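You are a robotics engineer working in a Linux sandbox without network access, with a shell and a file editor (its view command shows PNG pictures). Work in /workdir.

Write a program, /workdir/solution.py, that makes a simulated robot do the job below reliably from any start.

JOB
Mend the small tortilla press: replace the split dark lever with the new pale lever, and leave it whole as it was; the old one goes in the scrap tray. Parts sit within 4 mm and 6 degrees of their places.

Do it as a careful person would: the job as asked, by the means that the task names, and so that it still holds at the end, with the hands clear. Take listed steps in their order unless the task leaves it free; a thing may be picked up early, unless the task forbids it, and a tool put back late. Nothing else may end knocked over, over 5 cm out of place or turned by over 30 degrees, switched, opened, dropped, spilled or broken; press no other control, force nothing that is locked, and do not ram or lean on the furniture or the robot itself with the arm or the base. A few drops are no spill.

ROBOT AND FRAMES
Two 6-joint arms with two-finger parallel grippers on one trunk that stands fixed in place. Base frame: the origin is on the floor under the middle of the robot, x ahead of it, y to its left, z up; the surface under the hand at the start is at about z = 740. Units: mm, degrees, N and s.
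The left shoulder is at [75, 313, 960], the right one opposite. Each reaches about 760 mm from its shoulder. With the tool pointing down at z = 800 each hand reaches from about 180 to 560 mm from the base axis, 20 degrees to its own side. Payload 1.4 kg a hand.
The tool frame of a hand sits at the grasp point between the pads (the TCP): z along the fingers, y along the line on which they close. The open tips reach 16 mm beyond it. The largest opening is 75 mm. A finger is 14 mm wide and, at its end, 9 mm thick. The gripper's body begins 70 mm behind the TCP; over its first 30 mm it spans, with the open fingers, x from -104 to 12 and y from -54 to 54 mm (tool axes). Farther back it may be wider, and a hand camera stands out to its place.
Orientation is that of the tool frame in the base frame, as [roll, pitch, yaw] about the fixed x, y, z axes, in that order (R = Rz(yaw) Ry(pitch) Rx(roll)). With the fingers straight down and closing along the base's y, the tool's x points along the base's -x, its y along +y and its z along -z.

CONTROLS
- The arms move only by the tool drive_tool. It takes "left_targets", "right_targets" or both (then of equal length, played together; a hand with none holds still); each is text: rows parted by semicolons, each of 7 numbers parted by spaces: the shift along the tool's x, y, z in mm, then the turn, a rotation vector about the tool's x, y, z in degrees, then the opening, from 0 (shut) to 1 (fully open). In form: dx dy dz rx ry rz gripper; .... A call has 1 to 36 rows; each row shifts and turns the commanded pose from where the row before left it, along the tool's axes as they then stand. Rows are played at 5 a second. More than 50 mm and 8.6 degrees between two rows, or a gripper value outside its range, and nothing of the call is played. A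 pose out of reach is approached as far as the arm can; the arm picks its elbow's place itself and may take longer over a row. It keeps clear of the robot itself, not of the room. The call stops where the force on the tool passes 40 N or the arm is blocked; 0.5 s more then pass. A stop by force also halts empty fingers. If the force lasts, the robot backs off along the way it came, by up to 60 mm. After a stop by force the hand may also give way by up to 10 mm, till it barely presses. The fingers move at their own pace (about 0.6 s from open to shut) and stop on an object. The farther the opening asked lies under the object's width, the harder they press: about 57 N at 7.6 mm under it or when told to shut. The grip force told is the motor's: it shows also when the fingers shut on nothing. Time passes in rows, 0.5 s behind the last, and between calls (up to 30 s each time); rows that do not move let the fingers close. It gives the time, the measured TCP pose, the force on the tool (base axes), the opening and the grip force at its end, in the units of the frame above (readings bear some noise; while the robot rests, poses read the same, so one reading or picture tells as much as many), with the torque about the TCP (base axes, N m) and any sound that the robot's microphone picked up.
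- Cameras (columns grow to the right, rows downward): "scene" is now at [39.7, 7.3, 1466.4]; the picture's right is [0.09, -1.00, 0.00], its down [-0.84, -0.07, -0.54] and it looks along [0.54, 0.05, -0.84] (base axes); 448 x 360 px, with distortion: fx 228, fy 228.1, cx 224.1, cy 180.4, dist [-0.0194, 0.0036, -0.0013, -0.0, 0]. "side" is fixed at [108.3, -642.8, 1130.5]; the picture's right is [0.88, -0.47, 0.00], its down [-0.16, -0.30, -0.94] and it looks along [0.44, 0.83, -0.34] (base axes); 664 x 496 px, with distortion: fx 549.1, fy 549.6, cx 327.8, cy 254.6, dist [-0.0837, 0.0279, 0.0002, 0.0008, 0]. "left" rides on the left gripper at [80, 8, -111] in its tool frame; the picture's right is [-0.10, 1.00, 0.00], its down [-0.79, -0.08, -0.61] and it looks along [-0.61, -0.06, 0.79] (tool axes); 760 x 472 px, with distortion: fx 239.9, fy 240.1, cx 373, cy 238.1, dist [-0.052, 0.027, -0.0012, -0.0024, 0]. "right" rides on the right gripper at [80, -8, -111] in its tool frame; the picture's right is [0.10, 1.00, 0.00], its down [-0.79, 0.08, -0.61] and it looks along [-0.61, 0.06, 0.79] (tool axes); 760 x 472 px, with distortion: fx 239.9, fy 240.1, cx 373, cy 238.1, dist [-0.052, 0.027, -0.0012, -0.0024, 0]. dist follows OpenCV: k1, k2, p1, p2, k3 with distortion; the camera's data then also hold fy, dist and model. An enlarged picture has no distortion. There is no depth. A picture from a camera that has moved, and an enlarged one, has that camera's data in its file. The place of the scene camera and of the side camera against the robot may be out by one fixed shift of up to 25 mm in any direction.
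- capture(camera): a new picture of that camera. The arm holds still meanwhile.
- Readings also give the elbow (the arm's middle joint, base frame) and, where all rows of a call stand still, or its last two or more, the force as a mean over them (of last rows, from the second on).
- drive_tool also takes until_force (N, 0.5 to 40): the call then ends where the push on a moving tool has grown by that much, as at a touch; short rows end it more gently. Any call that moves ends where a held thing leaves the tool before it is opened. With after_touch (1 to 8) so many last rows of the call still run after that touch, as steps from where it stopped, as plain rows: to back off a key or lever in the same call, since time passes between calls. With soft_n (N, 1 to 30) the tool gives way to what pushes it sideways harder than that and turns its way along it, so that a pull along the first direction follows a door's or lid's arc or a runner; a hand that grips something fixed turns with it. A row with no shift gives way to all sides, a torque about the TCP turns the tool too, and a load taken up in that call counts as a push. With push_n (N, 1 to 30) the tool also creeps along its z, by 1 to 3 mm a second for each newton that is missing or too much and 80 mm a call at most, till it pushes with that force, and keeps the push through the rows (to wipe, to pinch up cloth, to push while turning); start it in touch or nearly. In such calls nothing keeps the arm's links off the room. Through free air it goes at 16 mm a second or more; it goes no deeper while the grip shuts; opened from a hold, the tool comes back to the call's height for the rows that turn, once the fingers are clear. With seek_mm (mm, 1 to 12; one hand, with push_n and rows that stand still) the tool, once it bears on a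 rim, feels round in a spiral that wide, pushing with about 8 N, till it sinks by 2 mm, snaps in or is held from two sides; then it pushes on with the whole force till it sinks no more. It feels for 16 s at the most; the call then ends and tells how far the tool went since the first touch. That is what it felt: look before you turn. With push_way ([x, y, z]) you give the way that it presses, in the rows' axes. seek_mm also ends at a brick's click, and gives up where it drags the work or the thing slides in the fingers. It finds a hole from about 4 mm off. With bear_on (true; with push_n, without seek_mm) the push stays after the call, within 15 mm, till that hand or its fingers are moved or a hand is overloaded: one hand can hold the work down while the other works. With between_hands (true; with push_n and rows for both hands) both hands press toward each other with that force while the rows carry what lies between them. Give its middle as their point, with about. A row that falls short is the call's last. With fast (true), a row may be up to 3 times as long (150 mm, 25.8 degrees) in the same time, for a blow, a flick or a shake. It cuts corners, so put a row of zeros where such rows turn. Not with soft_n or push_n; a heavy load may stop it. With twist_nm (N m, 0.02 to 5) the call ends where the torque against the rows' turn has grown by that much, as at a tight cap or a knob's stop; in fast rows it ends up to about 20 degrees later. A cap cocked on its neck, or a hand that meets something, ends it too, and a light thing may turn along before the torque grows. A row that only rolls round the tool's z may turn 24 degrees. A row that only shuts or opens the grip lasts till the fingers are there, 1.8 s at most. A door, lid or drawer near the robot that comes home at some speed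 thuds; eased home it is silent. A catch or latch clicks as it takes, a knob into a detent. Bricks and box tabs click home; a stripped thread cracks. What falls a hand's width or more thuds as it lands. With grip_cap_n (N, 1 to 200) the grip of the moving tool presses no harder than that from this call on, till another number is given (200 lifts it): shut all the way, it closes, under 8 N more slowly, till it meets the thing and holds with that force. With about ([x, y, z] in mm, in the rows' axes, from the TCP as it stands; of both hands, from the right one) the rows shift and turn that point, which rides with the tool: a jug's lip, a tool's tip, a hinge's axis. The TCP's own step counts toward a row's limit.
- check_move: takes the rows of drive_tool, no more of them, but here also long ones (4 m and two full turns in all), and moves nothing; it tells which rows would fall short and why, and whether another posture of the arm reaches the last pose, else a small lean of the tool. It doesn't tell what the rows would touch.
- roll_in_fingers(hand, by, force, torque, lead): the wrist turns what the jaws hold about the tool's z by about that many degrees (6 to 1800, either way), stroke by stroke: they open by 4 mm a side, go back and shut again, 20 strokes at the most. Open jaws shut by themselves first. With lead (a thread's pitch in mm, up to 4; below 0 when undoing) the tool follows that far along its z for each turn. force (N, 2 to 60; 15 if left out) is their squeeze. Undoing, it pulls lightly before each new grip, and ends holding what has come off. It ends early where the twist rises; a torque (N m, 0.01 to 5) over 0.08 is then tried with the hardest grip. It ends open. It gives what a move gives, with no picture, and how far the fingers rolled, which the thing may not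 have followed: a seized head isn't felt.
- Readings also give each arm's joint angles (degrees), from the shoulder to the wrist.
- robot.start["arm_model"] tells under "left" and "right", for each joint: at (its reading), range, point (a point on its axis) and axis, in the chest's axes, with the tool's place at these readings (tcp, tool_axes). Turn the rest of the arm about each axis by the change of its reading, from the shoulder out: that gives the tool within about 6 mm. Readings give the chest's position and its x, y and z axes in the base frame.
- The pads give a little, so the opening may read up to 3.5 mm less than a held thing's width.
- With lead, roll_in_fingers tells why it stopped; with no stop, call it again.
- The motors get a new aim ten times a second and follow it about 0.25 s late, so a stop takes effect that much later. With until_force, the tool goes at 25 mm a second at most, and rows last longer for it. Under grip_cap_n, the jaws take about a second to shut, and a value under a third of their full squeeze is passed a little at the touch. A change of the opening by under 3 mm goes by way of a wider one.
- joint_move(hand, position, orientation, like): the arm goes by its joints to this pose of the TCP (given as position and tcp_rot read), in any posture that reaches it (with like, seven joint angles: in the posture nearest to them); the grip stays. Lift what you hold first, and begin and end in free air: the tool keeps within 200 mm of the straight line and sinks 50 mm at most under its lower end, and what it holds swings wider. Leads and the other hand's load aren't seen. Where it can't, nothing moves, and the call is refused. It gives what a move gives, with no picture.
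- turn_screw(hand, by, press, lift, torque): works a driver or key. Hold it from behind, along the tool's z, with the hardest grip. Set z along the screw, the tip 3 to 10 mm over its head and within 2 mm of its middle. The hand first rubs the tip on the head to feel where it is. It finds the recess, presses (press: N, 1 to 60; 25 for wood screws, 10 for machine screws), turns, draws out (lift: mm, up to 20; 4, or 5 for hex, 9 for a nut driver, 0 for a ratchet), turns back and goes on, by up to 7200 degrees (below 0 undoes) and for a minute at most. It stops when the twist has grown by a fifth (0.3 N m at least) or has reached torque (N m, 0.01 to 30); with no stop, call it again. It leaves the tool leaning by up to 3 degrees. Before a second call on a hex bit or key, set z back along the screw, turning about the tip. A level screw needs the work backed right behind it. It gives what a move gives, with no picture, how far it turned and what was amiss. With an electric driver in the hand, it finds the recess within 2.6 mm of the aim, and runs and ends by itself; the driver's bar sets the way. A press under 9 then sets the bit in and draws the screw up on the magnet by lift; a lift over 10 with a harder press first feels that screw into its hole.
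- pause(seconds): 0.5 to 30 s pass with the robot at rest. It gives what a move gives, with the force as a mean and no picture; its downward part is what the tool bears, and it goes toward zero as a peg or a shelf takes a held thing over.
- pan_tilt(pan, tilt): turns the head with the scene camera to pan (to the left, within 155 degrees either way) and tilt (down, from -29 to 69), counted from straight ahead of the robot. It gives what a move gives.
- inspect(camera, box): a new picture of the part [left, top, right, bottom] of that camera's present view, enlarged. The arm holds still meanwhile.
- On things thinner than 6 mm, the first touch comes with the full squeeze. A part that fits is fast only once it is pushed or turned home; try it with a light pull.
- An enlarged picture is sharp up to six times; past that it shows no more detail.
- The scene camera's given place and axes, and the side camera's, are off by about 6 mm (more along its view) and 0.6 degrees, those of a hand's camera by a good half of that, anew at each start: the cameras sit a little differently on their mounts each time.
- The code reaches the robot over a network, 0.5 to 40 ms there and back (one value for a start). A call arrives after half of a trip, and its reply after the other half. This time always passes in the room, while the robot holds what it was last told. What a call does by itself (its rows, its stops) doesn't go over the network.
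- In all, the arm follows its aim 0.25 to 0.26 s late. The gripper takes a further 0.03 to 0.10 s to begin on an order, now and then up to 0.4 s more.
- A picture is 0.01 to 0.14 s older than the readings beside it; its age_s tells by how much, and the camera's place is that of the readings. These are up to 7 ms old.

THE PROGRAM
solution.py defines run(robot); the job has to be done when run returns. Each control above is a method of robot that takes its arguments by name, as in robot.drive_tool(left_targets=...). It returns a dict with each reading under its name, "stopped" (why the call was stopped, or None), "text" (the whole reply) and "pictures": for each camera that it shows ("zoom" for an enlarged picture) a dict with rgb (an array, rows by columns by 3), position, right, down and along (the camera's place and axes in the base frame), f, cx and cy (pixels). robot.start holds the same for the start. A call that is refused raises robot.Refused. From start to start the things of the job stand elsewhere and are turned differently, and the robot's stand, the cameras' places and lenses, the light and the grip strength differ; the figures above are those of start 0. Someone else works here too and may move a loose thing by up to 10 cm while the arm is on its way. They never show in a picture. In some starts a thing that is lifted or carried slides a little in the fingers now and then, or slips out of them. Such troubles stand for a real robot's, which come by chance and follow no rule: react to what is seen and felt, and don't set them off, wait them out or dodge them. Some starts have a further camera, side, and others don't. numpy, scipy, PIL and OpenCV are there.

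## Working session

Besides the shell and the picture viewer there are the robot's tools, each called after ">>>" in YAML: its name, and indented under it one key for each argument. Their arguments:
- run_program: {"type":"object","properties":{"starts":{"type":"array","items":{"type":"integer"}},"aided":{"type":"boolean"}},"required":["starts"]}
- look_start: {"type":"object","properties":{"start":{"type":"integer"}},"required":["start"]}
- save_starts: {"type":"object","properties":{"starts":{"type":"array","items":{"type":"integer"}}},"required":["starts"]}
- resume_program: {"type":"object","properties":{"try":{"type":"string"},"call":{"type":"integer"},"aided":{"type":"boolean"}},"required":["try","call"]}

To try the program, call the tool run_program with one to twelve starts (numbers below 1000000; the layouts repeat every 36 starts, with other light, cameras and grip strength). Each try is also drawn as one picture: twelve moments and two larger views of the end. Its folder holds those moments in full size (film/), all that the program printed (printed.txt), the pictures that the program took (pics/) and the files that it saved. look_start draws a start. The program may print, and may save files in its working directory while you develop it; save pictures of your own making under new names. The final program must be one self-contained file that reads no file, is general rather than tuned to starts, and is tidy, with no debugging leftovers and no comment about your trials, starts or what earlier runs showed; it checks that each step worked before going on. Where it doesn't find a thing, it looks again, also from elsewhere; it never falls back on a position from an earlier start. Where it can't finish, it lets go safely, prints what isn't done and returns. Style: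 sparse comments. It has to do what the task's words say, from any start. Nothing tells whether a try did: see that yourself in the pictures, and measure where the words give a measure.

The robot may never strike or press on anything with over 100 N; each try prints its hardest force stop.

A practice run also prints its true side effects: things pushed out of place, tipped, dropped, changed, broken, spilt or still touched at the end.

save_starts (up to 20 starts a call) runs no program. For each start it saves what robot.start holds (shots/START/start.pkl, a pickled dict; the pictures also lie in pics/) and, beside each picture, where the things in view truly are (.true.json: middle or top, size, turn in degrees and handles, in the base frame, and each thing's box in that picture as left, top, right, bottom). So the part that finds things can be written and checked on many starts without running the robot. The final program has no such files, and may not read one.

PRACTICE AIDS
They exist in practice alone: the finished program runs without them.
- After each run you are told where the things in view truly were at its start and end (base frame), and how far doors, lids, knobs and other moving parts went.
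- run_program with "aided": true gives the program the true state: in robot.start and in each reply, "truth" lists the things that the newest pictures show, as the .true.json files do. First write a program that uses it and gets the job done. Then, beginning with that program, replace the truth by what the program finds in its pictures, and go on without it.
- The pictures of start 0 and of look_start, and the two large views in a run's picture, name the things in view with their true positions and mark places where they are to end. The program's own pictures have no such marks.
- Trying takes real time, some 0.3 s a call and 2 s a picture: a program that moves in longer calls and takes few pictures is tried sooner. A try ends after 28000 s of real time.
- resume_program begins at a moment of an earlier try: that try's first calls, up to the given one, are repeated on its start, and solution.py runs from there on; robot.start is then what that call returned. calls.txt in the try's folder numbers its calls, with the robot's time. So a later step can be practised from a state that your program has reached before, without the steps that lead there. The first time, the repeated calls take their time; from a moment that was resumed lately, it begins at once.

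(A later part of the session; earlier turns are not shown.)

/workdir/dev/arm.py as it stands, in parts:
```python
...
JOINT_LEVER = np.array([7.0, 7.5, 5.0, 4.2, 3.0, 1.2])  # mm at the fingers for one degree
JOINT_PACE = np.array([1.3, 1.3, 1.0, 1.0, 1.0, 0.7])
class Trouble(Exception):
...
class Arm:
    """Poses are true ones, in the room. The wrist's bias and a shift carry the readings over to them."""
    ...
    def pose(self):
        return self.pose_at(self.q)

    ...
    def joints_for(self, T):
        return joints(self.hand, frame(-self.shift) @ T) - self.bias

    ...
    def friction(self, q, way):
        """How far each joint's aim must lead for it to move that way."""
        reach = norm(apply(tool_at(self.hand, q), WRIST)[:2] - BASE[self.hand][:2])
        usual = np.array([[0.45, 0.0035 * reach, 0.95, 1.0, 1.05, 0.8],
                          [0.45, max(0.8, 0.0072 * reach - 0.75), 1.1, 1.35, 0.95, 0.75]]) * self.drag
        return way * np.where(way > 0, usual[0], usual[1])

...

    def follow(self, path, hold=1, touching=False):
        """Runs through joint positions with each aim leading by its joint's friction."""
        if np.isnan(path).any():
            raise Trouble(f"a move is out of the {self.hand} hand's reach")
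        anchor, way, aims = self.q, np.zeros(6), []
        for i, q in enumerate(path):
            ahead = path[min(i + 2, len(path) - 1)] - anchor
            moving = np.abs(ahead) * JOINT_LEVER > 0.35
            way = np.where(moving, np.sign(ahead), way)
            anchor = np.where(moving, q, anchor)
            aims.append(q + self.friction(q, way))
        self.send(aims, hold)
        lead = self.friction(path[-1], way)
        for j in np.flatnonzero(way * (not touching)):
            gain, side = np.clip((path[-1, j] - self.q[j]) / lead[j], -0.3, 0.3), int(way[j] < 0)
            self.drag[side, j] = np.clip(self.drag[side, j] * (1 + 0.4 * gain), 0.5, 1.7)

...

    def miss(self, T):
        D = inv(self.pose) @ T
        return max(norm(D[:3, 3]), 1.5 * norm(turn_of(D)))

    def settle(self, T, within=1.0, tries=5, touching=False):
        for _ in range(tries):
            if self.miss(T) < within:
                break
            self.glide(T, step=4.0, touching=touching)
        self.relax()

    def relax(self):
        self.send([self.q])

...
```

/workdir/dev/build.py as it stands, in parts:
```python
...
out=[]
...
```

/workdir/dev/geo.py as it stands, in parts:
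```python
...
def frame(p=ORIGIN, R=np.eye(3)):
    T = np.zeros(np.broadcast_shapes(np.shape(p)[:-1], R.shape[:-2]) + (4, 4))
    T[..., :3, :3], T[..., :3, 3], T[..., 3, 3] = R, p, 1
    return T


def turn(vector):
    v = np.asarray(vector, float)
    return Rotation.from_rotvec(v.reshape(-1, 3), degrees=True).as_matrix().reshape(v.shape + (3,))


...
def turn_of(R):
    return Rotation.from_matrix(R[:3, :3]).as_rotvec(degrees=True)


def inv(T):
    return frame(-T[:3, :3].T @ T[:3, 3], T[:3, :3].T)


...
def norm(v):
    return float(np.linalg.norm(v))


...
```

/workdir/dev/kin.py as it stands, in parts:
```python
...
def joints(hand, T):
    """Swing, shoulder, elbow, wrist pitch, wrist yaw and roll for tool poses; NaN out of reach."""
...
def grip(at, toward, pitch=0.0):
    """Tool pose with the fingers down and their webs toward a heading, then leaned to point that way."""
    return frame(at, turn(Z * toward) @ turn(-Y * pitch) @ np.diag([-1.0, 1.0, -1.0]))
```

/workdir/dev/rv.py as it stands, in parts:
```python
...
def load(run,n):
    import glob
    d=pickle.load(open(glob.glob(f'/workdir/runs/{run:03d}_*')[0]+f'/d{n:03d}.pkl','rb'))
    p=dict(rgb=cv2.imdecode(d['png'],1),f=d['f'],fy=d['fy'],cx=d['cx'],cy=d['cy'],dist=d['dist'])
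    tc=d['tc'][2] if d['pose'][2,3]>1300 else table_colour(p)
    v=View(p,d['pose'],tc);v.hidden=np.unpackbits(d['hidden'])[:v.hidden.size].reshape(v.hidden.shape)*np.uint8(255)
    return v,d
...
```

```bash
cd /workdir/dev; cat rv.py mont.py t14.py t5.py truth.py build.py t17.py; ls /workdir /workdir/runs /workdir/shots; nproc; free -g
```

```text
from job import *
import pickle
from mont import mont
from t5 import poses
np.set_printoptions(precision=1, suppress=True, linewidth=200)
def load(run,n):
    import glob
    d=pickle.load(open(glob.glob(f'/workdir/runs/{run:03d}_*')[0]+f'/d{n:03d}.pkl','rb'))
    p=dict(rgb=cv2.imdecode(d['png'],1),f=d['f'],fy=d['fy'],cx=d['cx'],cy=d['cy'],dist=d['dist'])
    tc=d['tc'][2] if d['pose'][2,3]>1300 else table_colour(p)
    v=View(p,d['pose'],tc);v.hidden=np.unpackbits(d['hidden'])[:v.hidden.size].reshape(v.hidden.shape)*np.uint8(255)
    return v,d
def draw(v,items,k=1,box=None):
    im=cv2.resize(v.rgb[:,:,::-1],None,fx=k,fy=k,interpolation=cv2.INTER_CUBIC)
    for name,T,c,*o in items:
        for u in v.project(v.contour(name,T,o[0] if o else {})[0]): cv2.circle(im,tuple(np.round(((u+.5)*k-.5)*8).astype(int)),8,c,-1,cv2.LINE_AA,3)
    return im if box is None else im[box[1]*k:box[3]*k,box[0]*k:box[2]*k]
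def s6(T): return np.r_[T[:3,3],turn_of(T)]
import sys, cv2, numpy as np
def mont(ims,cols,out,scale=1):
    h=max(i.shape[0] for i in ims);w=max(i.shape[1] for i in ims)
    ims=[cv2.copyMakeBorder(i,0,h-i.shape[0],0,w-i.shape[1],cv2.BORDER_CONSTANT) for i in ims]
    while len(ims)%cols: ims.append(np.zeros_like(ims[0]))
    m=np.vstack([np.hstack(ims[i:i+cols]) for i in range(0,len(ims),cols)])
    if scale!=1: m=cv2.resize(m,None,fx=scale,fy=scale,interpolation=cv2.INTER_AREA)
    cv2.imwrite(out,m)
if __name__=='__main__':
    mont([cv2.imread(f) for f in sys.argv[4:]],int(sys.argv[2]),sys.argv[1],float(sys.argv[3]))
from job import *
from t5 import poses
from t10 import scenes
import time
np.set_printoptions(precision=0, suppress=True, linewidth=200)
class Fake:
    def __init__(s,p,st): s.p=p;s.start=st
    def pan_tilt(s,**k): pass
    def capture(s,camera): return {'pictures':{'scene':s.p}}
    def inspect(s,**k): return {'pictures':{'zoom':s.p}}
from truth import start
for i,p in scenes():
    t0=time.time();j=Job(Fake(p,start(i)));m=j.room;m.survey();P,N,Tr=poses(i)
    o=f'{i} {time.time()-t0:.1f}s'
    for n,T in (('press',P),('new',N),('tray',Tr)): o+=f' {n} {(apply(m.at[n],BODIES[n].middle)-apply(T,BODIES[n].middle))[:2]}'
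    if 'leaflet' in m.at: o+=f" {m.in_slot('old')} leaf {m.at['leaflet'][:2,3]-Tr[:2,3]} {heading(m.at['leaflet'][:,0]):.0f}"
    m.at['pin']=P@frame(-Y*56)
    for name in ('old','new'):
        for k in range(3):
            t0=time.time()
            goals, extra = (m.at["press"][None], 2.0 * ~SHOWS_HOLE_END) if name=='new' else (m.at["tray"] @ about(Z, [0, 180], Z * 18) @ frame(-LEVER.middle), 0)
            try: a,g,pl,fin=plan_move(m,j.arms,name)
            except Trouble as e: o+=' X';break
            o+=f' |{name} {a.hand[0]} {g[0,3]:.0f}/{180*(g[0,0]>0)}/{np.degrees(np.arccos(-g[2,2])):.0f}'+('' if fin else f' {apply(pl,X*121)[:2]} {heading(pl[:,0]):.0f} {time.time()-t0:.0f}s')
            m.at[name]=pl
            if fin: break
    print(o)
from kin import *
from shapes import *
from truth import *
np.set_printoptions(precision=1,suppress=True)
def flat(x,y,z,a): return about(Z,a,(x,y,z))
def poses(i):
    T=truth(i);L=T['split dark lever'];n=T['new pale lever'];t=T['scrap tray']
    return flat(*L['centre'][:2],838,L['yaw'])@frame((-135.5,0,0)),flat(*n['centre'],n['yaw'])@frame((-135.5,0,0)),flat(*t['centre'][:2],740,t['yaw']+90)
import pickle, json, glob
def truth(i):
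    T={}
    for f in glob.glob(f'/workdir/shots/{i}/pics/*.true.json'):
        for t in json.load(open(f))['things']:
            T[t['name']]=t
    return T
def start(i):
    return pickle.load(open(f'/workdir/shots/{i}/start.pkl','rb'))
import sys,re
out=[]
mods=[m[:-3] for m in sys.argv[1:]]
for f in sys.argv[1:]:
    s=open('/workdir/dev/'+f).read()
    s=''.join(l for l in s.splitlines(True) if not re.match(r'from (%s) import \*'%'|'.join(mods),l))
    out.append(s.strip('\n'))
open('/workdir/solution.py','w').write('\n\n\n'.join(out)+'\n')
import pickle,sys,numpy as np
np.set_printoptions(precision=2,suppress=True,linewidth=220,formatter={'float':lambda v:'%6.2f'%v})
M=pickle.load(open(sys.argv[1]+'/moves.pkl','rb'))
for m in M:
    if len(m['aims']) and float(sys.argv[2])<=m['t']<=float(sys.argv[3]):
        a=m['aims'][-1]
        print('%3.0f %s'%(m['t'],m['hand'][0]),len(m['aims']),'want',(m['goal']-m['q0']) if m['goal'] is not None else ' '*43,'got',m['q1']-m['q0'],'lag',a-m['q1'])
/workdir:
dev
pics
runs
shots
solution.py
start0

/workdir/runs:
003_start0
004_start0
005_start0
005_start1
005_start2
005_start3
005_start4
005_start5
006_start0
007_start0
008_start0
009_start0
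010_start11
010_start13
010_start19
010_start20
010_start24
010_start30
010_start7
010_start8
011_start29
012_start30
013_start0
014_start30
015_start0
015_start1
015_start30
016_start1
016_start2
016_start3
016_start4
016_start5
016_start7

/workdir/shots:
0
1
10
11
12
13
14
15
16
17
18
19
2
20
21
22
23
24
25
26
27
28
29
3
30
31
32
33
34
35
4
5
6
7
8
9
2
               total        used        free      shared  buff/cache   available
Mem:               3           0           3           0           0           3
Swap:              0           0           0
```

View /workdir/start0/pics/000_side.png

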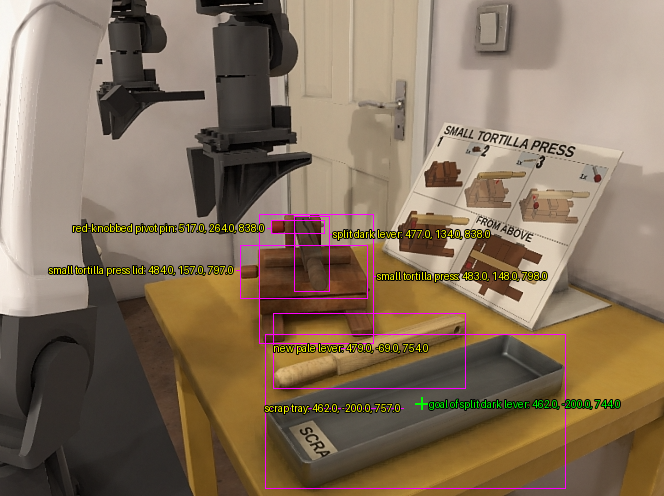

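```bash
cd /workdir/runs; cat 016_start5/log.txt | cut -c1-150
```

```text
    1   1 recover
    3   3 survey
   11   7   #1 press q0.60 c0.71 d -0.9 -6.2 5.0 -0.0 0.1 -4.8
   11   7   #1 press q0.62 c0.71 d -15.0 -1.4 4.6 -0.0 0.1 1.1
   11   7   #1 press q0.61 c0.71 d 12.6 -24.5 4.7 -0.1 0.1 6.9
   11   7   #1 tray q0.85 c0.69 d 3.7 3.8 1.3 0.0 -0.1 0.0
   11   7   #1 tray q0.85 c0.69 d -3.7 -3.8 1.3 -0.0 0.1 0.0
   11   7   #1 tray q0.68 c0.61 d 4.5 -2.8 -1.0 -0.0 -0.0 0.1
   11   7   #1 tray q0.85 c0.61 d -9.7 -2.7 -1.4 -0.0 -0.0 0.0
   11   7   #1 tray q0.74 c0.57 d 0.2 3.1 -0.2 0.0 -0.0 0.0
   11   7   #1 tray q0.73 c0.66 d 14.9 -5.5 -0.6 0.0 0.0 6.0
   11   7   #1 new q0.89 c0.97 d -4.8 -3.7 -0.1 -0.0 -0.0 2.2
   11   7   #1 new q0.71 c0.96 d -3.2 -5.5 0.1 -0.0 -0.0 1.2
   11   7   #1 new q0.71 c0.96 d 16.3 9.1 -0.6 -0.0 0.0 -4.8
   11   7   #1 new q0.89 c0.97 d 22.3 -0.0 2.8 -0.0 0.0 2.2
   11   7   #1 new q0.45 c0.86 d 15.3 -1.4 -0.7 -0.0 0.0 1.1
   11   7   #1 new q0.61 c0.85 d -14.2 -6.4 -1.1 -0.0 -0.0 2.2
   11   7 calibrate right
   22  10   mount [  79.6   -6.8 -109.1]
   22  11   #2 press q0.75 c0.59 d 31.0 -9.2 -3.3 -2.6 0.8 -1.6
   22  11   #2 press q0.80 c0.59 d -0.1 0.4 -0.5 -0.3 -0.1 0.0
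   22  11   bias [-2.6 -1.1 -1.8] [-17.1  25.9  -0.7]
   22  11 calibrate left
   38  15   mount [  77.2    8.8 -113.4]
   38  16   #3 press q0.73 c0.72 d 31.9 -11.5 -0.2 0.3 -2.1 1.5
   38  16   #3 press q0.78 c0.72 d -0.1 -0.0 0.1 0.0 -0.0 -0.0
   38  16   bias [1.8 0.7 1.6] [ 2.8 25.1 -0.7]
   38  16 draw_pin
   38  16   look_at_pin
   44  19     #4 press q0.78 c0.63 d -1.8 1.7 -0.4 0.0 0.0 0.4
   44  19     #4 old q0.87 c0.82 d 0.2 0.2 -0.1 0.0 -0.1 -0.0
   44  19       #4 pin q0.90 c0.53 d -0.1 0.0 -0.1 -0.2 -0.0 0.3
   44  19     fork out -0.1 pin -0.1 0.0 -0.1 -0.2 -0.0 0.3 old 0.2 0.2 -0.1 0.0 -0.1 -0.0
   44  19   slide_pin [14, 28, 43, 56.5]
   44  19     grasp_knob
   48  22       #5 press q0.74 c0.74 d 2.4 -0.7 1.2 -0.5 -0.2 -0.0
   52  24       settle 1.0 [-0.7 -0.6  0.3] F [0.8, -1.5, 0.0]
   52  25         #6 press q0.78 c0.67 d -0.6 -0.3 0.4 0.1 -0.1 0.1
   52  25       tcp [  1.3 -56.9   7.1] moved 0.6
   52  25         #6 pin q0.69 c0.75 d 0.5 -0.0 -1.1 -2.5 -0.0 -1.2
   52  25       fork out -0.1 pin 0.4 0.0 -1.2 -2.7 -0.0 -0.9 old 0.2 0.2 -0.1 0.0 -0.1 -0.0
   57  30       settle 2.4 [-1.1  1.8  1.2] F [0.8, -1.1, -0.9]
   57  31         #7 press q0.75 c0.84 d -1.1 1.3 -0.0 0.0 0.1 0.1
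   57  31       tcp [ -1.3 -57.2   8.4] moved 1.8
   57  31         #7 pin q0.89 c0.60 d -0.3 -0.1 0.9 2.0 0.0 0.8
   57  31       fork out -0.0 pin 0.1 0.0 -0.4 -0.7 -0.0 -0.1 old 0.2 0.2 -0.1 0.0 -0.1 -0.0
   62  36       settle 0.7 [-0.6  0.3 -0.2] F [0.7, -0.7, 1.3]
   62  37         #8 press q0.80 c0.72 d 1.0 -1.5 0.2 0.0 -0.0 -0.1
   62  37       tcp [ -1.2 -56.1   7.7] moved 1.9
   62  37         #8 pin q0.87 c0.67 d -0.0 -0.0 0.2 0.3 0.0 -0.0
   62  37       fork out 0.0 pin 0.1 -0.0 -0.2 -0.4 -0.0 -0.1 old 0.2 0.2 -0.1 0.0 -0.1 -0.0
   66  38       fingers 0 23.0 17.4
   70  41     settle 0.8 [-0.5 -0.3  0.5] F [-0.1, 0.1, -0.3]
   70  42       #9 press q0.79 c0.56 d 0.7 -0.6 0.3 -0.0 -0.0 -0.2
   70  42     tcp [ -0.1 -68.7   6.9] moved 1.1
   74  45     settle 2.3 [-0.8 -0.2  2.2] F [0.4, 0.1, 0.2]
   74  46       #10 press q0.79 c0.55 d 0.3 -0.4 0.1 -0.0 -0.0 -0.1
   74  46     tcp [ -0.  -81.6   6.1] moved 0.6
   79  48     settle 2.5 [-0.9  0.9  2.2] F [0.9, -0.3, -0.5]
   79  49       #11 press q0.80 c0.56 d -0.8 1.2 -0.1 0.1 -0.1 0.3
   79  49     tcp [ -0.6 -98.1   6.5] moved 1.8
   82  51     settle 1.9 [-0.7  0.2  1.8] F [-0.9, 0.9, -0.3]
   82  52       #12 press q0.79 c0.49 d 0.5 -0.3 0.4 -0.0 -0.1 -0.2
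   82  52     tcp [  -0.2 -110.5    6. ] moved 0.9
   84  54     settle 1.0 [ 0.9 -0.4  0.3] F [-0.1, -0.9, 0.1]
   84  55       #13 press q0.86 c0.55 d 0.7 -0.6 -0.0 0.1 0.0 0.0
   84  55     tcp [  -0.3 -112.4    6.6] moved 0.9
   84  55     let_go left
   86  56       fingers 33.0 33.0 0.1
   87  57       fingers 54.0 53.9 0.0
   89  58     look_at_pin
   93  61       #14 press q0.72 c0.67 d -2.8 1.8 -3.0 0.0 0.3 -0.1
   93  61       #14 old q0.87 c0.76 d 0.1 -0.1 -0.1 0.0 -0.0 0.1
   93  61         #14 pin q0.84 c0.49 d 0.2 0.3 -3.4 6.2 -0.0 0.3
   93  61       fork out 55.8 pin 0.2 -56.0 -3.4 6.2 -0.0 0.3 old 0.3 0.1 -0.2 0.0 -0.1 0.1
   93  61 move_lever old
   93  61   plan left x 160.0 tw 0 p 30 from [471.4 170.9 837.8] -65 to [360.  81. 754.] -90 False
   93  61   pick left old
  100  64     #15 press q0.79 c0.91 d 1.1 0.2 1.0 0.6 -0.1 0.0
  100  64     #15 old q0.81 c0.82 d -0.6 -0.9 0.3 0.0 0.1 0.2
  104  67     #16 press q0.80 c0.85 d 3.1 -0.1 2.6 -0.1 0.3 -0.3
  104  67     #16 old q0.81 c0.87 d 3.9 -0.2 0.0 0.0 -0.0 0.0
  114  74     settle 5.7 [ 5.5 -0.3  1.2] F [8.5, -4.9, 1.5]
  116  75     fingers 0 27.1 57.1
  118  77       #17 old q0.84 c0.79 d -3.1 1.2 -0.6 0.0 -0.2 -0.5
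  118  77     hold [158.8   0.2   4.1] pitch 29.2 w 27.1 on press 0.3 -1.3 36.2 -0.7 0.1 -0.2
  118  77   lay left
  125  79       #18 old q0.46 c0.61 d 2.5 0.5 -7.6 0.0 -4.5 -0.3
  125  79     hold [158.8   0.2   4.1] pitch 29.2 w 27.1 on press 27.2 -140.6 -48.0 -0.7 0.7 -25.4
  128  81     settle 1.7 [-0.9 -0.1 -1.4] F [2.1, -1.3, -0.3]
  128  81     release left
  128  81       let_go left
  129  82         fingers 37.1 37.3 0.0
  130  83         fingers 54.0 54.4 0.0
  132  84 move_lever old
  132  84   plan right x 120.0 tw 180 p 24 from [360.  81. 754.] -90 to [ 688.9 -276.7  758. ] -180 True
  132  84   pick right old
  147  88     #19 old q0.69 c0.65 d -6.6 0.9 -1.5 -0.0 -0.0 -0.2
  150  91     #20 old q0.94 c0.64 d -1.7 -0.4 -1.5 0.0 0.1 -0.2
  154  94     settle 0.4 [ 0.2 -0.3  0.1] F [2.4, 0.7, -1.1]
  155  95     fingers 0 27.2 57.9
  158  97       #21 old q0.93 c0.64 d -0.5 0.3 0.7 -0.1 -0.2 -0.1
  158  97     hold [120.8  -0.2   6.6] pitch 24.3 w 27.1 on press 23.5 -136.5 -48.7 -0.5 -0.2 -25.5
  158  97   scrap right
  166  99       #22 old q0.92 c0.80 d -0.4 0.1 -3.3 -0.0 -0.3 -0.0
  166  99     hold [121.2  -0.2   9.3] pitch 24.6 w 27.1 on press 462.1 -60.3 -18.2 -1.4 -1.0 -115.1
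  166  99     #22 tray q0.69 c0.82 d 2.0 5.1 -1.5 0.0 0.2 -1.0
  166  99     lay right
  169 101         #23 old q0.95 c0.77 d 0.2 -0.0 0.6 -0.1 0.2 0.0
  169 101       hold [121.   -0.2   9.1] pitch 24.4 w 27.1 on press 492.3 -0.9 -49.8 -1.0 -0.3 -115.6
  173 104       settle 5.5 [-5.   1.9 -1.5] F [-1.6, -0.3, 0.4]
  173 104       release right
  173 104         let_go right
  175 105           fingers 37.1 37.1 0.1
  176 106           fingers 54.0 54.3 0.1
  178 107 move_lever new
  178 107   plan right x 120.0 tw 0 p 17 from [ 421.2 -149.1  754. ] -4 to [ 330.8 -119.   754. ] -10 False
  178 107   pick right new
  184 110     #24 new q0.93 c0.94 d 0.8 1.6 -1.0 0.0 -0.1 -0.8
  188 113     #25 new q0.89 c0.93 d -0.1 -0.7 -0.5 -0.0 -0.1 -0.1
  191 115     settle 2.2 [-1.7  1.3 -0.6] F [3.8, 0.9, -0.4]
  192 116     fingers 0 27.3 58.1
  195 118       #26 new q0.87 c0.81 d 4.3 -0.3 -2.5 0.0 0.1 0.1
  195 118     hold [117.1   0.2  11.8] pitch 17.5 w 27.3 on press 265.3 -176.2 -49.9 -0.2 0.5 60.3
  195 118   lay right
  199 120       #27 new q0.83 c0.79 d -5.5 0.1 -0.6 -0.0 -0.6 -0.1
  199 120     hold [122.8   0.3  11.1] pitch 16.9 w 27.3 on press 196.7 -253.7 -44.0 0.1 -0.3 54.7
  202 122     settle 2.1 [ 0.5 -0.3  2.1] F [-2.1, 0.0, -0.5]
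  202 122     release right
  202 122       let_go right
  203 123         fingers 37.3 37.1 0.2
  205 124         fingers 54.0 54.0 0.0
  207 125 move_lever new
  207 125   plan left x 62.0 tw 0 p 24 from [ 330.8 -119.   754. ] -10 to [473.  167.3 838. ] -65 True
  207 125   pick left new
  221 129     #28 new q0.91 c0.92 d 2.8 -2.2 3.0 -0.0 0.0 0.6
  224 132     #29 new q0.91 c0.92 d 1.8 1.1 1.6 0.1 0.1 0.2
  232 139     settle 1.6 [-0.   1.5  0.2] F [2.3, -4.1, 0.9]
  233 140     fingers 0 27.5 57.6
  236 142       #30 new q0.84 c0.74 d -0.5 -0.1 -0.9 -0.0 -0.2 -0.2
  236 142     hold [62.4  0.3  8.8] pitch 23.7 w 27.5 on press 197.6 -246.6 -45.8 0.4 0.9 55.3
  236 142   seat left
  241 145       #31 new q0.90 c0.78 d -0.1 0.0 0.2 -0.0 0.1 -0.0
  241 145     hold [62.5  0.3  8.8] pitch 23.8 w 27.5 on press 12.2 -6.7 51.9 -0.6 1.3 10.4
  241 145     #31 press q0.82 c0.89 d -2.3 -0.1 -1.3 0.2 -0.0 0.3
  250 150       settle 2.1 [ 1.4 -1.4  0.8] F [4.5, -0.6, 0.8]
  250 151         #32 new q0.90 c0.75 d -0.1 0.0 0.3 -0.1 0.1 -0.0
  250 151       hold [62.6  0.3  8.5] pitch 23.9 w 27.5 on press 42.0 -1.8 2.4 0.0 0.4 10.1
  250 151       #32 press q0.76 c0.91 d 1.0 -1.0 -0.1 -0.0 -0.1 -0.1
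  250 151     bring off [-1.7 -0.6 -0.6]
  255 153       #33 new q0.89 c0.74 d -0.0 0.0 -0.0 -0.0 -0.0 0.0
  255 153     hold [62.6  0.3  8.5] pitch 23.9 w 27.5 on press 30.0 -2.6 1.8 -0.6 -1.3 3.8
  255 153     #33 press q0.82 c0.89 d -1.9 1.3 1.1 -0.0 -0.1 0.2
  261 157       settle 3.5 [0.9 0.9 3.2] F [7.1, -2.4, 1.9]
  261 158         #34 new q0.91 c0.75 d 0.0 -0.0 0.1 -0.1 0.1 0.0
  261 158       hold [62.6  0.3  8.4] pitch 23.9 w 27.5 on press 43.0 0.7 -0.1 -0.1 0.2 10.0
  261 158       #34 press q0.77 c0.93 d 1.8 -1.7 -1.5 0.1 -0.1 -0.2
  265 162       settle 2.4 [0.6 1.5 1.8] F [5.5, -2.2, 0.9]
  265 163         #35 new q0.93 c0.75 d -0.0 -0.0 0.0 -0.0 0.0 0.0
  265 163       hold [62.6  0.2  8.4] pitch 24.0 w 27.5 on press 42.6 1.3 1.3 0.0 0.1 10.0
  265 163       #35 press q0.75 c0.90 d -1.2 0.9 0.0 0.0 0.1 0.2
  265 163     bring off [ 1.1  0.4 -1.7]
  272 165       #36 new q0.89 c0.72 d 0.1 0.0 -0.1 -0.0 -0.0 -0.0
  272 165     hold [62.6  0.3  8.5] pitch 23.9 w 27.5 on press 32.5 -0.1 0.6 0.1 -1.8 3.8
  272 165     #36 press q0.81 c0.88 d 0.6 0.6 1.4 0.0 -0.1 -0.2
  278 169       settle 4.9 [ 4.7 -0.5  1.2] F [6.0, -2.9, 2.0]
  278 170         #37 new q0.90 c0.74 d -0.0 -0.0 0.1 -0.0 0.1 0.0
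  278 170       hold [62.6  0.3  8.5] pitch 24.0 w 27.5 on press 39.0 -1.6 0.9 -0.4 0.8 10.1
  278 170       #37 press q0.79 c0.91 d 0.6 -1.4 -1.2 -0.0 0.1 0.0
  282 174       settle 1.0 [0.8 0.2 0.5] F [5.2, -1.3, 0.7]
  282 175         #38 new q0.93 c0.74 d -0.0 0.0 0.0 -0.0 0.0 0.0
  282 175       hold [62.6  0.2  8.5] pitch 24.0 w 27.5 on press 42.1 0.2 2.4 -0.0 0.1 9.8
  282 175       #38 press q0.76 c0.89 d -0.3 0.1 0.3 -0.1 -0.0 -0.1
  282 175     bring off [-0.3  0.3 -0.9]
  288 177       #39 new q0.89 c0.73 d 0.0 0.0 -0.1 -0.0 -0.0 -0.0
  288 177     hold [62.6  0.3  8.5] pitch 23.9 w 27.5 on press 31.7 0.4 0.6 0.3 -1.3 3.7
  288 177     #39 press q0.81 c0.88 d -0.1 1.0 0.9 0.1 -0.1 0.0
  288 177     !! seat Trouble("the lever doesn't go between the cheeks")
  288 177 recover
  292 179   lay left
  296 181       #40 new q0.94 c0.74 d -0.6 -0.0 3.7 0.0 4.0 0.0
  296 181     hold [62.6  0.3  9.3] pitch 28.0 w 27.5 on press -58.7 127.2 -45.3 -1.1 4.6 14.9
  301 184     settle 5.1 [-0.2 -4.7  1.9] F [7.0, -0.2, -0.3]
  301 184     release left
  301 184       let_go left
  302 185         fingers 37.5 37.4 0.0
  304 186         fingers 54.0 54.3 0.0
  306 188 survey
  312 190   #41 press q0.62 c0.92 d 2.8 -10.5 6.4 0.0 0.2 1.2
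  312 190   #41 press q0.62 c0.93 d -15.9 -15.7 5.7 -0.0 0.2 7.0
  312 190   #41 press q0.32 c0.82 d 12.3 -13.8 4.2 0.0 0.0 5.0
  312 190   #41 press q0.62 c0.92 d -13.4 11.9 6.1 0.0 0.2 -4.8
  312 190   #41 tray q0.85 c0.64 d 14.0 12.7 2.2 0.0 -0.1 -5.9
  312 190   #41 tray q0.85 c0.65 d -14.1 -12.7 2.2 -0.0 0.1 -5.9
  312 190   #41 tray q0.64 c0.52 d 13.8 -11.5 -0.9 0.0 -0.0 6.1
  312 190   #41 tray q0.85 c0.64 d 11.4 15.2 1.9 0.0 -0.1 6.0
  312 190   #41 tray q0.64 c0.53 d -13.8 11.5 -0.9 -0.0 0.0 6.1
  312 190   #41 tray q0.85 c0.66 d -11.4 -15.2 1.9 -0.0 0.1 6.0
  312 190   #41 old q0.62 c0.85 d -3.1 5.3 0.4 -0.0 -0.0 -2.0
  312 190   #41 old q0.95 c0.87 d 4.5 -0.6 0.5 0.0 -0.0 0.1
  312 190   #41 old q0.70 c0.74 d -8.5 -0.3 0.3 0.0 0.0 0.0
  312 190   #41 old q0.51 c0.76 d 9.2 -5.7 0.6 -0.0 -0.0 2.4
  312 190   #41 old q0.64 c0.74 d 8.3 -1.0 1.9 0.0 0.0 0.1
  312 190   #41 old q0.55 c0.73 d 6.1 -0.1 0.7 -0.0 -0.0 0.2
  312 190   #41 new q0.88 c0.83 d 3.1 4.0 1.5 -0.0 -0.0 -3.2
  312 190   #41 new q0.56 c0.79 d -4.0 2.2 0.3 -0.0 0.0 0.6
  312 190   #41 new q0.48 c0.73 d 12.8 1.8 -0.9 0.0 -0.0 0.9
  312 190   #41 new q0.65 c0.74 d -9.4 2.7 -0.1 0.0 0.0 -3.1
  312 190   #41 new q0.66 c0.74 d 16.4 -11.7 0.2 0.0 0.0 3.0
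  312 190   #41 new q0.48 c0.74 d -13.6 -1.7 0.7 -0.0 -0.0 2.8
  312 190 move_lever new
  312 190   plan left x 62.0 tw 0 p 24 from [566.5 270.6 754. ] -51 to [470.9 169.5 838. ] -65 True
  312 190   pick left new
  322 193     #42 new q0.87 c0.93 d -1.0 -4.2 -0.7 0.0 0.0 0.5
  326 196     #43 new q0.91 c0.89 d 0.6 -0.2 -0.2 -0.0 0.2 0.0
  334 203     settle 0.5 [-0.1 -0.3 -0.3] F [5.2, -1.4, 0.2]
  336 204     fingers 0 27.1 58.0
  338 206       #44 new q0.90 c0.72 d 0.2 -0.3 -0.4 -0.0 -0.1 0.1
  338 206     hold [61.8  0.2  8.5] pitch 24.0 w 27.1 on press -54.7 118.3 -53.2 -1.1 1.1 14.5
  338 206   seat left
  343 209       #45 new q0.91 c0.79 d 0.0 0.0 -0.1 0.0 0.0 -0.1
  343 209     hold [61.8  0.2  8.6] pitch 24.0 w 27.1 on press 9.8 -14.1 44.2 -1.2 2.0 9.8
  343 209     #45 press q0.82 c0.84 d 0.7 0.4 -1.1 -0.1 0.3 0.4
  352 214       settle 2.1 [ 0.1 -1.2  1.7] F [5.8, -3.2, 3.2]
  352 215         #46 new q0.89 c0.76 d -0.0 0.1 0.3 -0.0 0.1 -0.0
  352 215       hold [61.9  0.2  8.4] pitch 24.1 w 27.1 on press 43.5 -1.2 1.8 -0.3 0.2 9.9
  352 215       #46 press q0.76 c0.88 d -0.7 0.5 -0.5 0.1 -0.2 0.1
  356 219       settle 2.6 [ 0.8 -2.1  1.1] F [5.1, -2.6, 2.7]
  356 220         #47 new q0.89 c0.75 d 0.0 0.0 0.1 -0.0 0.0 -0.0
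  356 220       hold [61.8  0.2  8.3] pitch 24.1 w 27.1 on press 42.8 -2.1 1.9 -0.2 0.2 9.8
  356 220       #47 press q0.76 c0.88 d -0.3 0.3 0.4 0.0 0.1 -0.1
  360 224       settle 3.8 [-3.3 -1.4 -1.2] F [2.9, -1.3, 0.4]
  360 225         #48 new q0.88 c0.76 d -0.0 -0.0 -0.0 -0.0 -0.0 0.0
  360 225       hold [61.9  0.2  8.3] pitch 24.1 w 27.1 on press 45.5 -1.0 5.1 0.0 -0.3 9.8
  360 225       #48 press q0.76 c0.90 d 0.5 -0.4 0.2 -0.0 -0.0 0.0
  360 225     bring off [ 2.2 -0.4  1.9]
  366 227       #49 new q0.88 c0.72 d 0.1 -0.0 -0.3 -0.0 -0.1 -0.0
  366 227     hold [61.8  0.2  8.5] pitch 24.0 w 27.1 on press 28.3 1.4 0.9 0.5 -1.1 4.1
  366 227     #49 press q0.82 c0.91 d 0.7 -0.2 0.7 0.0 -0.1 -0.2
  373 232       settle 4.8 [-3.3 -1.   3.4] F [4.6, -1.4, 1.6]
  373 233         #50 new q0.84 c0.76 d 0.0 -0.1 -0.3 -0.0 -0.1 -0.0
  373 233       hold [61.8  0.3  8.7] pitch 24.0 w 27.1 on press 4.5 -0.6 -1.7 0.1 -0.7 -0.4
  373 233       #50 press q0.77 c0.88 d -1.5 0.4 -1.5 -0.0 0.1 0.1
  378 237       settle 5.1 [-4.3 -1.7  2.2] F [2.4, -0.6, 1.4]
  378 238         #51 new q0.85 c0.78 d -0.1 0.1 0.2 -0.0 0.1 -0.0
  378 238       hold [61.9  0.2  8.5] pitch 24.0 w 27.1 on press 4.8 -1.2 0.3 -0.0 -0.5 -0.4
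  378 238       #51 press q0.76 c0.89 d 0.2 -0.4 0.1 -0.0 0.0 -0.1
  382 242       settle 1.3 [-0.4 -1.3  0.2] F [7.6, -3.9, 1.9]
  382 243         #52 new q0.83 c0.78 d 0.0 -0.0 -0.1 -0.0 -0.0 -0.0
  382 243       hold [61.8  0.3  8.6] pitch 24.0 w 27.1 on press 0.5 -1.2 0.8 -0.0 -0.1 -0.1
  382 243       #52 press q0.78 c0.85 d 0.4 -0.2 -0.3 0.1 -0.1 0.1
  382 243     bring off [ 0.1 -1.   0.1]
  382 243     release left
  382 243       let_go left
  384 244         fingers 37.1 37.3 0.1
  386 245         fingers 54.0 54.3 0.0
  388 246 drive_pin
  388 246   look_at_pin
  393 249     #53 press q0.72 c0.70 d -0.4 -0.8 -1.4 -0.5 0.1 -0.1
  393 249     #53 new q0.89 c0.81 d 0.0 -0.4 0.0 -0.0 0.1 0.1
  393 249       #53 pin q0.83 c0.49 d 0.2 -1.0 -0.9 1.6 0.0 0.3
  393 249     fork out 56.5 pin 0.3 -57.0 -4.4 7.8 -0.0 0.5 new 0.1 -1.4 1.1 -0.1 0.1 -0.1
  393 249   slide_pin [np.float64(56.53368658647841), 46, 31, 19, 8, -0.5]
  393 249     grasp_knob
  398 252       #54 press q0.81 c0.55 d 1.3 -0.8 1.3 -0.7 -0.3 0.4
  405 258       settle 2.3 [ 0.7 -2.1 -0.8] F [1.6, -1.1, 0.2]
  405 259         #55 press q0.95 c0.60 d -0.9 1.5 1.1 0.4 -0.1 -0.2
  405 259       tcp [   4.2 -117.9   -5.6] moved 1.7
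  405 259         #55 pin q0.69 c0.71 d -0.3 0.0 0.5 -0.9 -0.0 -0.5
  405 259       fork out 56.7 pin 0.0 -57.0 -3.9 6.9 0.0 0.0 new 0.1 -1.4 1.1 -0.1 0.1 -0.1
  410 264       settle 0.9 [ 0.7 -0.4 -0.4] F [0.8, -2.9, 1.3]
  410 265         #56 press q0.94 c0.58 d 0.1 -0.2 -0.1 0.0 0.1 0.0
  410 265       tcp [   0.3 -116.    -4.1] moved 0.3
  410 265         #56 pin q0.78 c0.67 d -0.1 -0.0 -0.1 0.1 -0.0 -0.1
  410 265       fork out 56.6 pin -0.0 -57.0 -4.0 7.0 0.0 -0.1 new 0.1 -1.4 1.1 -0.1 0.1 -0.1
  414 266       fingers 0 22.6 17.7
  419 269     settle 1.9 [ 1.9 -0.1  0. ] F [0.1, 0.3, 0.5]
  419 270       #57 press q0.88 c0.52 d 0.4 -0.8 -0.0 -0.0 0.0 -0.2
  419 270     tcp [   0.1 -116.4    4.3] moved 1.1
  423 273     settle 2.5 [ 2.4  0.6 -0.8] F [0.8, -0.3, 0.7]
  423 274       #58 press q0.83 c0.53 d -0.4 0.3 -0.6 0.1 -0.0 0.2
  423 274     tcp [  -0.5 -107.8    5.3] moved 0.7
  428 277     settle 2.2 [ 1.9  0.3 -1.2] F [-0.1, 0.9, 1.0]
  428 278       #59 press q0.80 c0.58 d -0.1 -0.4 0.0 -0.2 0.1 -0.2
  428 278     tcp [  0.1 -92.1   4.8] moved 0.7
  432 281     settle 1.1 [0.3 0.9 0.6] F [0.5, -1.5, 1.6]
  432 282       #60 press q0.80 c0.52 d -1.1 0.5 0.0 0.0 0.0 0.2
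  432 282     tcp [ -0.  -78.6   5. ] moved 1.4
  435 284     settle 0.9 [0.7 0.5 0.1] F [0.4, -0.3, 0.3]
  435 285       #61 press q0.82 c0.69 d -0.6 0.7 -0.4 0.0 0.1 0.3
  435 285     tcp [ -0.3 -68.5   5.6] moved 1.4
  438 287     settle 0.6 [ 0.4  0.4 -0.2] F [0.6, -0.9, 1.0]
  438 288       #62 press q0.78 c0.77 d -0.2 0.4 -0.1 0.1 0.0 -0.1
  438 288     tcp [ -0.1 -59.6   5.8] moved 0.4
  438 288     let_go left
  440 289       fingers 32.5 32.7 0.1
  441 290       fingers 54.0 54.2 0.1
  443 291     look_at_pin
  447 294       #63 press q0.76 c0.66 d -0.5 0.2 -2.7 0.4 0.3 -0.4
  447 294       #63 new q0.87 c0.89 d 0.2 0.8 0.3 -0.0 0.1 -0.3
  447 294         #63 pin q0.91 c0.55 d -0.2 -1.5 -0.9 -2.1 0.0 0.6
  447 294       fork out 1.8 pin -0.2 -1.8 -0.9 -2.1 0.0 0.6 new 0.4 -0.7 1.4 -0.1 0.2 -0.4
  447 294 recover
  449 296 survey
  455 298   #64 press q0.61 c0.66 d 4.1 2.2 5.1 -0.0 0.1 -4.8
  455 298   #64 press q0.64 c0.66 d -15.0 -1.2 4.5 -0.0 0.1 1.1
  455 298   #64 press q0.60 c0.66 d 12.8 -24.3 4.3 -0.0 0.1 6.9
  455 298   #64 tray q0.86 c0.64 d 14.4 12.7 2.1 0.0 -0.1 -5.8
  455 298   #64 tray q0.86 c0.65 d -14.4 -12.7 2.1 -0.0 0.1 -5.8
  455 298   #64 tray q0.65 c0.53 d 13.8 -11.6 -0.7 0.0 -0.0 6.1
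  455 298   #64 tray q0.82 c0.67 d 15.7 -11.8 0.4 0.0 0.0 6.1
  455 298   #64 tray q0.86 c0.64 d 11.7 15.2 1.9 0.0 -0.1 6.1
  455 298   #64 tray q0.82 c0.66 d -15.7 11.8 0.4 -0.0 -0.0 6.1
  455 298   #64 old q0.62 c0.85 d -3.1 5.2 0.5 -0.0 -0.0 -1.9
  455 298   #64 old q0.95 c0.87 d 4.5 -0.6 0.5 0.0 -0.0 0.1
  455 298   #64 old q0.73 c0.75 d -8.2 -0.3 0.2 0.0 0.0 0.0
  455 298   #64 old q0.50 c0.76 d 8.7 -6.2 0.4 -0.0 -0.0 2.5
  455 298   #64 old q0.59 c0.73 d 11.5 -0.5 0.5 0.0 0.0 0.1
  455 298   #64 old q0.55 c0.72 d 9.2 -0.9 -1.2 -0.0 0.0 0.3
```

```bash
cd /workdir/dev; cat > t21.py <<'E'
import pickle,glob,numpy as np
from arm import *
np.set_printoptions(precision=2,suppress=True,linewidth=200)
rows=[]
for f in sorted(glob.glob('/workdir/runs/01[56]_*/moves.pkl')):
    for m in pickle.load(open(f,'rb')):
        if m['goal'] is None or not len(m['aims']): continue
        a=m['aims'][-1];want=m['goal']-m['q0'];got=m['q1']-m['q0'];lag=a-m['q1']
        class A: hand=m['hand'];drag=np.ones((2,6))
        way=np.sign(a-m['goal']);u=Arm.friction(A,m['goal'],way)
        for j in range(6):
            if way[j]: rows.append((j,way[j],m['hold'],abs(want[j]),got[j]*way[j],lag[j]/u[j],(m['goal'][j]-m['q1'][j])*way[j],m['load'] is not None))
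R=np.array(rows)
for j in range(6):
  for w in (1,-1):
    o=f'j{j} {w:+d}'
    for name,sel in (('swing',(R[:,2]==2)&(R[:,3]>3)),('glide',(R[:,2]==1)&(R[:,3]>1.5)),('small moved',(R[:,2]==1)&(R[:,3]<=1.5)&(R[:,4]>0.08)),('stuck',(R[:,2]==1)&(R[:,3]<=1.5)&(R[:,4]<=0.08))):
        s=R[sel&(R[:,0]==j)&(R[:,1]==w)]
        if len(s): o+=f' | {name} n{len(s)} lag {np.median(s[:,5]):.2f}±{s[:,5].std():.2f} short {np.median(s[:,6]):.2f}±{s[:,6].std():.2f}'
    print(o)
E
python3 t21.py; head -c 1500 /workdir/shots/0/pics/000_scene.true.json
```

```text
j0 +1 | swing n112 lag 0.65±0.48 short -0.08±0.22 | glide n48 lag 0.99±0.53 short 0.09±0.26 | small moved n154 lag 0.72±0.45 short -0.05±0.15 | stuck n51 lag 1.02±0.43 short 0.12±0.11
j0 -1 | swing n96 lag 0.73±0.55 short -0.08±0.24 | glide n24 lag 1.19±0.55 short 0.12±0.22 | small moved n159 lag 0.80±0.47 short -0.03±0.16 | stuck n45 lag 1.14±0.68 short 0.10±0.22
j1 +1 | swing n130 lag 0.95±0.23 short -0.02±0.37 | glide n75 lag 0.95±0.45 short 0.01±0.39 | small moved n120 lag 0.96±0.26 short -0.04±0.29 | stuck n43 lag 1.14±0.26 short 0.13±0.12
j1 -1 | swing n89 lag 1.00±0.25 short 0.04±0.32 | glide n108 lag 1.04±0.23 short 0.08±0.37 | small moved n180 lag 0.97±0.22 short -0.03±0.29 | stuck n51 lag 1.13±0.22 short 0.13±0.10
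j2 +1 | swing n128 lag 0.90±0.45 short -0.10±0.43 | glide n106 lag 0.96±0.46 short 0.05±0.42 | small moved n133 lag 0.82±0.35 short -0.04±0.30 | stuck n44 lag 1.10±0.26 short 0.19±0.12
j2 -1 | swing n91 lag 1.18±0.51 short 0.08±0.51 | glide n107 lag 1.27±0.47 short 0.10±0.47 | small moved n114 lag 1.13±0.43 short -0.06±0.41 | stuck n46 lag 1.35±0.45 short 0.22±0.23
j3 +1 | swing n69 lag 1.19±0.39 short 0.00±0.36 | glide n119 lag 1.31±0.56 short 0.18±0.45 | small moved n126 lag 1.24±0.51 short 0.01±0.44 | stuck n57 lag 1.47±0.48 short 0.28±0.23
j3 -1 | swing n125 lag 0.99±0.32 short -0.02±0.43 | glide n104 lag 1.10±0.53 short 0.18±0.66 | small moved n136 lag 1.05±0.38 short -0.02±0.34 | stuck n39 lag 1.30±0.47 short 0.29±0.43
j4 +1 | swing n75 lag 0.89±0.18 short -0.01±0.23 | glide n23 lag 0.96±0.38 short 0.10±0.29 | small moved n97 lag 0.86±0.35 short -0.04±0.31 | stuck n25 lag 1.15±0.49 short 0.20±0.49
j4 -1 | swing n62 lag 0.99±0.22 short -0.02±0.27 | glide n33 lag 1.23±0.80 short 0.11±0.70 | small moved n158 lag 1.08±0.37 short 0.02±0.25 | stuck n31 lag 1.39±0.35 short 0.13±0.16
j5 +1 | swing n79 lag 0.89±0.28 short -0.05±0.23 | glide n46 lag 1.06±0.30 short 0.06±0.25 | small moved n56 lag 1.00±0.33 short 0.02±0.19 | stuck n2 lag 1.65±0.46 short 0.16±0.14
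j5 -1 | swing n99 lag 1.04±0.30 short 0.01±0.22 | glide n30 lag 1.00±0.48 short 0.01±0.31 | small moved n35 lag 1.08±0.32 short 0.08±0.21 | stuck n1 lag 1.72±0.00 short 0.38±0.00
{"time_s": 0.0, "things": [{"name": "small tortilla press", "centre": [483.0, 148.0, 798.0], "size": [284.0, 170.0, 116.0], "yaw": -110.0, "tilt": 0, "foot_top_z": [740.0, 855.0], "box": [155, 146, 241, 218]}, {"name": "new pale lever", "centre": [479.0, -69.0, 754.0], "size": [303.0, 28.0, 28.0], "yaw": -178.0, "tilt": 0, "foot_top_z": [740.0, 768.0], "box": [254, 154, 265, 229]}, {"name": "red-knobbed pivot pin", "centre": [517.0, 264.0, 838.0], "size": [24.0, 24.0, 98.0], "yaw": -111.0, "tilt": 90, "foot_top_z": [826.0, 850.0], "box": [155, 162, 164, 171]}, {"name": "split dark lever", "centre": [477.0, 134.0, 838.0], "size": [303.0, 28.0, 28.0], "yaw": -110.0, "tilt": 0, "foot_top_z": [824.0, 852.0], "box": [161, 151, 240, 190]}, {"name": "mend tray", "top": [462.0, -200.0, 744.0], "size": [99.0, 354.0], "yaw": -90.0}, {"name": "scrap tray", "centre": [462.0, -200.0, 757.0], "size": [105.0, 360.0, 35.0], "yaw": -90.0, "tilt": 0, "foot_top_z": [740.0, 775.0], "box": [284, 160, 320, 247]}, {"name": "small tortilla press lid", "centre": [484.0, 157.0, 797.0], "handles": [[390.0, 192.0, 795.0]], "moves": "turns", "axis": [0.35, 0.94, 0.0], "pivot": [568.0, 125.0, 781.0], "now": -0.0, "shut_open": [0.0, 105.0], "box": [162, 150, 228, 205]}]}
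```

```bash
cd /workdir/dev; python3 - <<'E'
s=open('arm.py').read()
a=s.index('    def follow(self');b=s.index('    def miss(self')
s=s[:a]+'''    def follow(self, path, hold=1):
        """Runs through joint positions with each aim leading by its joint's friction. Gives the last lead."""
        if np.isnan(path).any():
            raise Trouble(f"a move is out of the {self.hand} hand's reach")
        anchor, way, aims = self.q, np.zeros(6), []
        for i, q in enumerate(path):
            ahead = path[min(i + 2, len(path) - 1)] - anchor
            moving = np.abs(ahead) * JOINT_LEVER > 0.35
            way = np.where(moving, np.sign(ahead), way)
            anchor = np.where(moving, q, anchor)
            aims.append(q + self.friction(q, way))
        self.send(aims, hold)
        return aims[-1] - path[-1]

    def glide(self, *poses, step=12.0):
        """Straight lines from pose to pose."""
        path = []
        for a, b in zip((self.pose,) + poses, poses):
            shift, spin = b[:3, 3] - a[:3, 3], turn_of(inv(a) @ b)
            n = int(max(norm(shift), 4 * norm(spin)) / step) + 1
            s = np.arange(1, n + 1)[:, None] / n
            path.extend(self.joints_for(frame(a[:3, 3] + shift * s, a[:3, :3] @ turn(spin * s))))
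        self.follow(np.array(path))

    def swing(self, corners, step=4.0):
        """Straight lines in the joints from corner to corner, through free air."""
        path = []
        for a, b in zip([self.q, *corners], corners):
            n = int(np.ceil(np.abs((b - a) * JOINT_PACE).max() / step))
            path.extend(np.linspace(a, b, n + 1)[1:])
        lead = self.follow(np.array(path + [corners[-1]]), hold=2)
        for j in np.flatnonzero(lead):
            gain, side = np.clip((corners[-1][j] - self.q[j]) / lead[j], -0.4, 0.4), int(lead[j] < 0)
            self.drag[side, j] = np.clip(self.drag[side, j] * (1 + 0.4 * gain), 0.5, 1.7)

'''+s[b:]
a=s.index('    def settle(self');b=s.index('    def relax(self')
s=s[:a]+'''    def settle(self, T, within=1.0, tries=8):
        """Creeps up on a pose close by: a joint that sticks is led a little farther each time."""
        goal, lead = self.joints_for(T), joints(self.hand, self.aim) - self.q
        for _ in range(tries):
            if self.miss(T) < within:
                break
            error = goal - self.q
            way = np.sign(error) * (np.abs(error) * JOINT_LEVER > 0.45 * within)
            usual = np.abs(self.friction(goal, way))
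            lead = way * np.clip(way * lead + 0.05, 0.8 * usual, usual + 0.9)
            aim = self.q + np.abs(way) * error + lead
            self.send([(joints(self.hand, self.aim) + aim) / 2, aim], hold=1)
            lead = aim - self.q
        self.relax()

'''+s[b:]
open('arm.py','w').write(s)
E
cat > e6.py <<'E'
from arm import *
import pickle
def run(robot):
    rng=np.random.default_rng(1);out=[]
    for hand,side,spots in (('left',1,[((450,250,930),-60,24),((400,230,930),20,40)]),('right',-1,[((520,-100,930),0,17)])):
        arm=Arm(robot,hand)
        for p,tw,pi in spots:
            T0=grip(p,tw,pi)
            arm.swing([arm.joints_for(frame((0,0,30))@T0)]);arm.swing([arm.joints_for(frame((-20,20,10))@T0)]);arm.swing([arm.joints_for(T0)])
            for k in range(14):
                T=frame(rng.normal(0,8,3))@T0
                arm.glide(T,step=5)
                tr=[arm.miss(T)];rec=[]
                send=arm.send
                def s2(a,hold=0,**o):
                    q0=arm.q.copy();send(a,hold,**o);tr.append(arm.miss(T));rec.append((q0,np.array(a[-1]),arm.q.copy()))
                arm.send=s2;arm.settle(T,0.8,10);del arm.send
                out.append((hand,arm.joints_for(T),tr,rec))
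    pickle.dump(out,open('e6.pkl','wb'))
E
python3 build.py geo.py kin.py shapes.py vision.py arm.py e6.py
```

```text
(no output)
```

>>> run_program:
  starts: [1,2]

```text
start 1: the program ran to its end; ended at 389 s after 329 calls; force stops 0; side effects: none; picture: runs/017_start1/film.png
truly, at the start (base frame, mm): small tortilla press middle [545.0, 127.0, 798.0], turned -54.0 degrees; new pale lever middle [547.0, -87.0, 754.0], turned -2.0 degrees; red-knobbed pivot pin middle [467.0, 218.0, 838.0], turned -54.0 degrees; split dark lever middle [554.0, 114.0, 838.0], turned -54.0 degrees; mend tray top [512.0, -200.0, 744.0], turned -90.0 degrees; scrap tray middle [512.0, -200.0, 757.0], turned -90.0 degrees; small tortilla press lid middle [538.0, 132.0, 797.0], turned to -0.0 degrees (shut 0.0, open 105.0)
truly, at the end (base frame, mm): small tortilla press middle [545.0, 127.0, 798.0], turned -54.0 degrees; new pale lever middle [547.0, -87.0, 754.0], turned -2.0 degrees; red-knobbed pivot pin middle [467.0, 218.0, 838.0], turned -54.0 degrees; split dark lever middle [554.0, 114.0, 838.0], turned -54.0 degrees; mend tray top [512.0, -200.0, 744.0], turned -90.0 degrees; small tortilla press lid middle [538.0, 132.0, 797.0], turned to -0.0 degrees (shut 0.0, open 105.0); scrap tray middle [512.0, -200.0, 757.0], turned -90.0 degrees; leaflet middle [848.0, 61.0, 873.0], turned -83.0 degrees
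truly, parts that move: small tortilla press lid turns from 0 (shut) to 105 (open) degrees: -0 at the start, -0 to -0 on the way, -0 at the end

start 2: the program ran to its end; ended at 358 s after 304 calls; force stops 0; side effects: none; picture: runs/017_start2/film.png
truly, at the start (base frame, mm): small tortilla press middle [336.0, 95.0, 798.0], turned -125.0 degrees; new pale lever middle [329.0, -152.0, 754.0], turned -4.0 degrees; red-knobbed pivot pin middle [398.0, 198.0, 838.0], turned -125.0 degrees; split dark lever middle [327.0, 83.0, 838.0], turned -125.0 degrees; mend tray top [362.0, -250.0, 744.0], turned -90.0 degrees; small tortilla press lid middle [339.0, 103.0, 797.0], turned to -0.0 degrees (shut 0.0, open 105.0); scrap tray middle [362.0, -250.0, 757.0], turned -90.0 degrees; leaflet middle [655.0, 66.0, 873.0], turned -88.0 degrees
truly, at the end (base frame, mm): small tortilla press middle [336.0, 95.0, 798.0], turned -125.0 degrees; new pale lever middle [329.0, -152.0, 754.0], turned -4.0 degrees; red-knobbed pivot pin middle [398.0, 198.0, 838.0], turned -125.0 degrees; split dark lever middle [327.0, 83.0, 838.0], turned -125.0 degrees; mend tray top [362.0, -250.0, 744.0], turned -90.0 degrees; small tortilla press lid middle [339.0, 103.0, 797.0], turned to -0.0 degrees (shut 0.0, open 105.0); leaflet middle [655.0, 66.0, 873.0], turned -88.0 degrees; scrap tray middle [362.0, -250.0, 757.0], turned -90.0 degrees
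truly, parts that move: small tortilla press lid turns from 0 (shut) to 105 (open) degrees: -0 at the start, -0 to -0 on the way, -0 at the end
```

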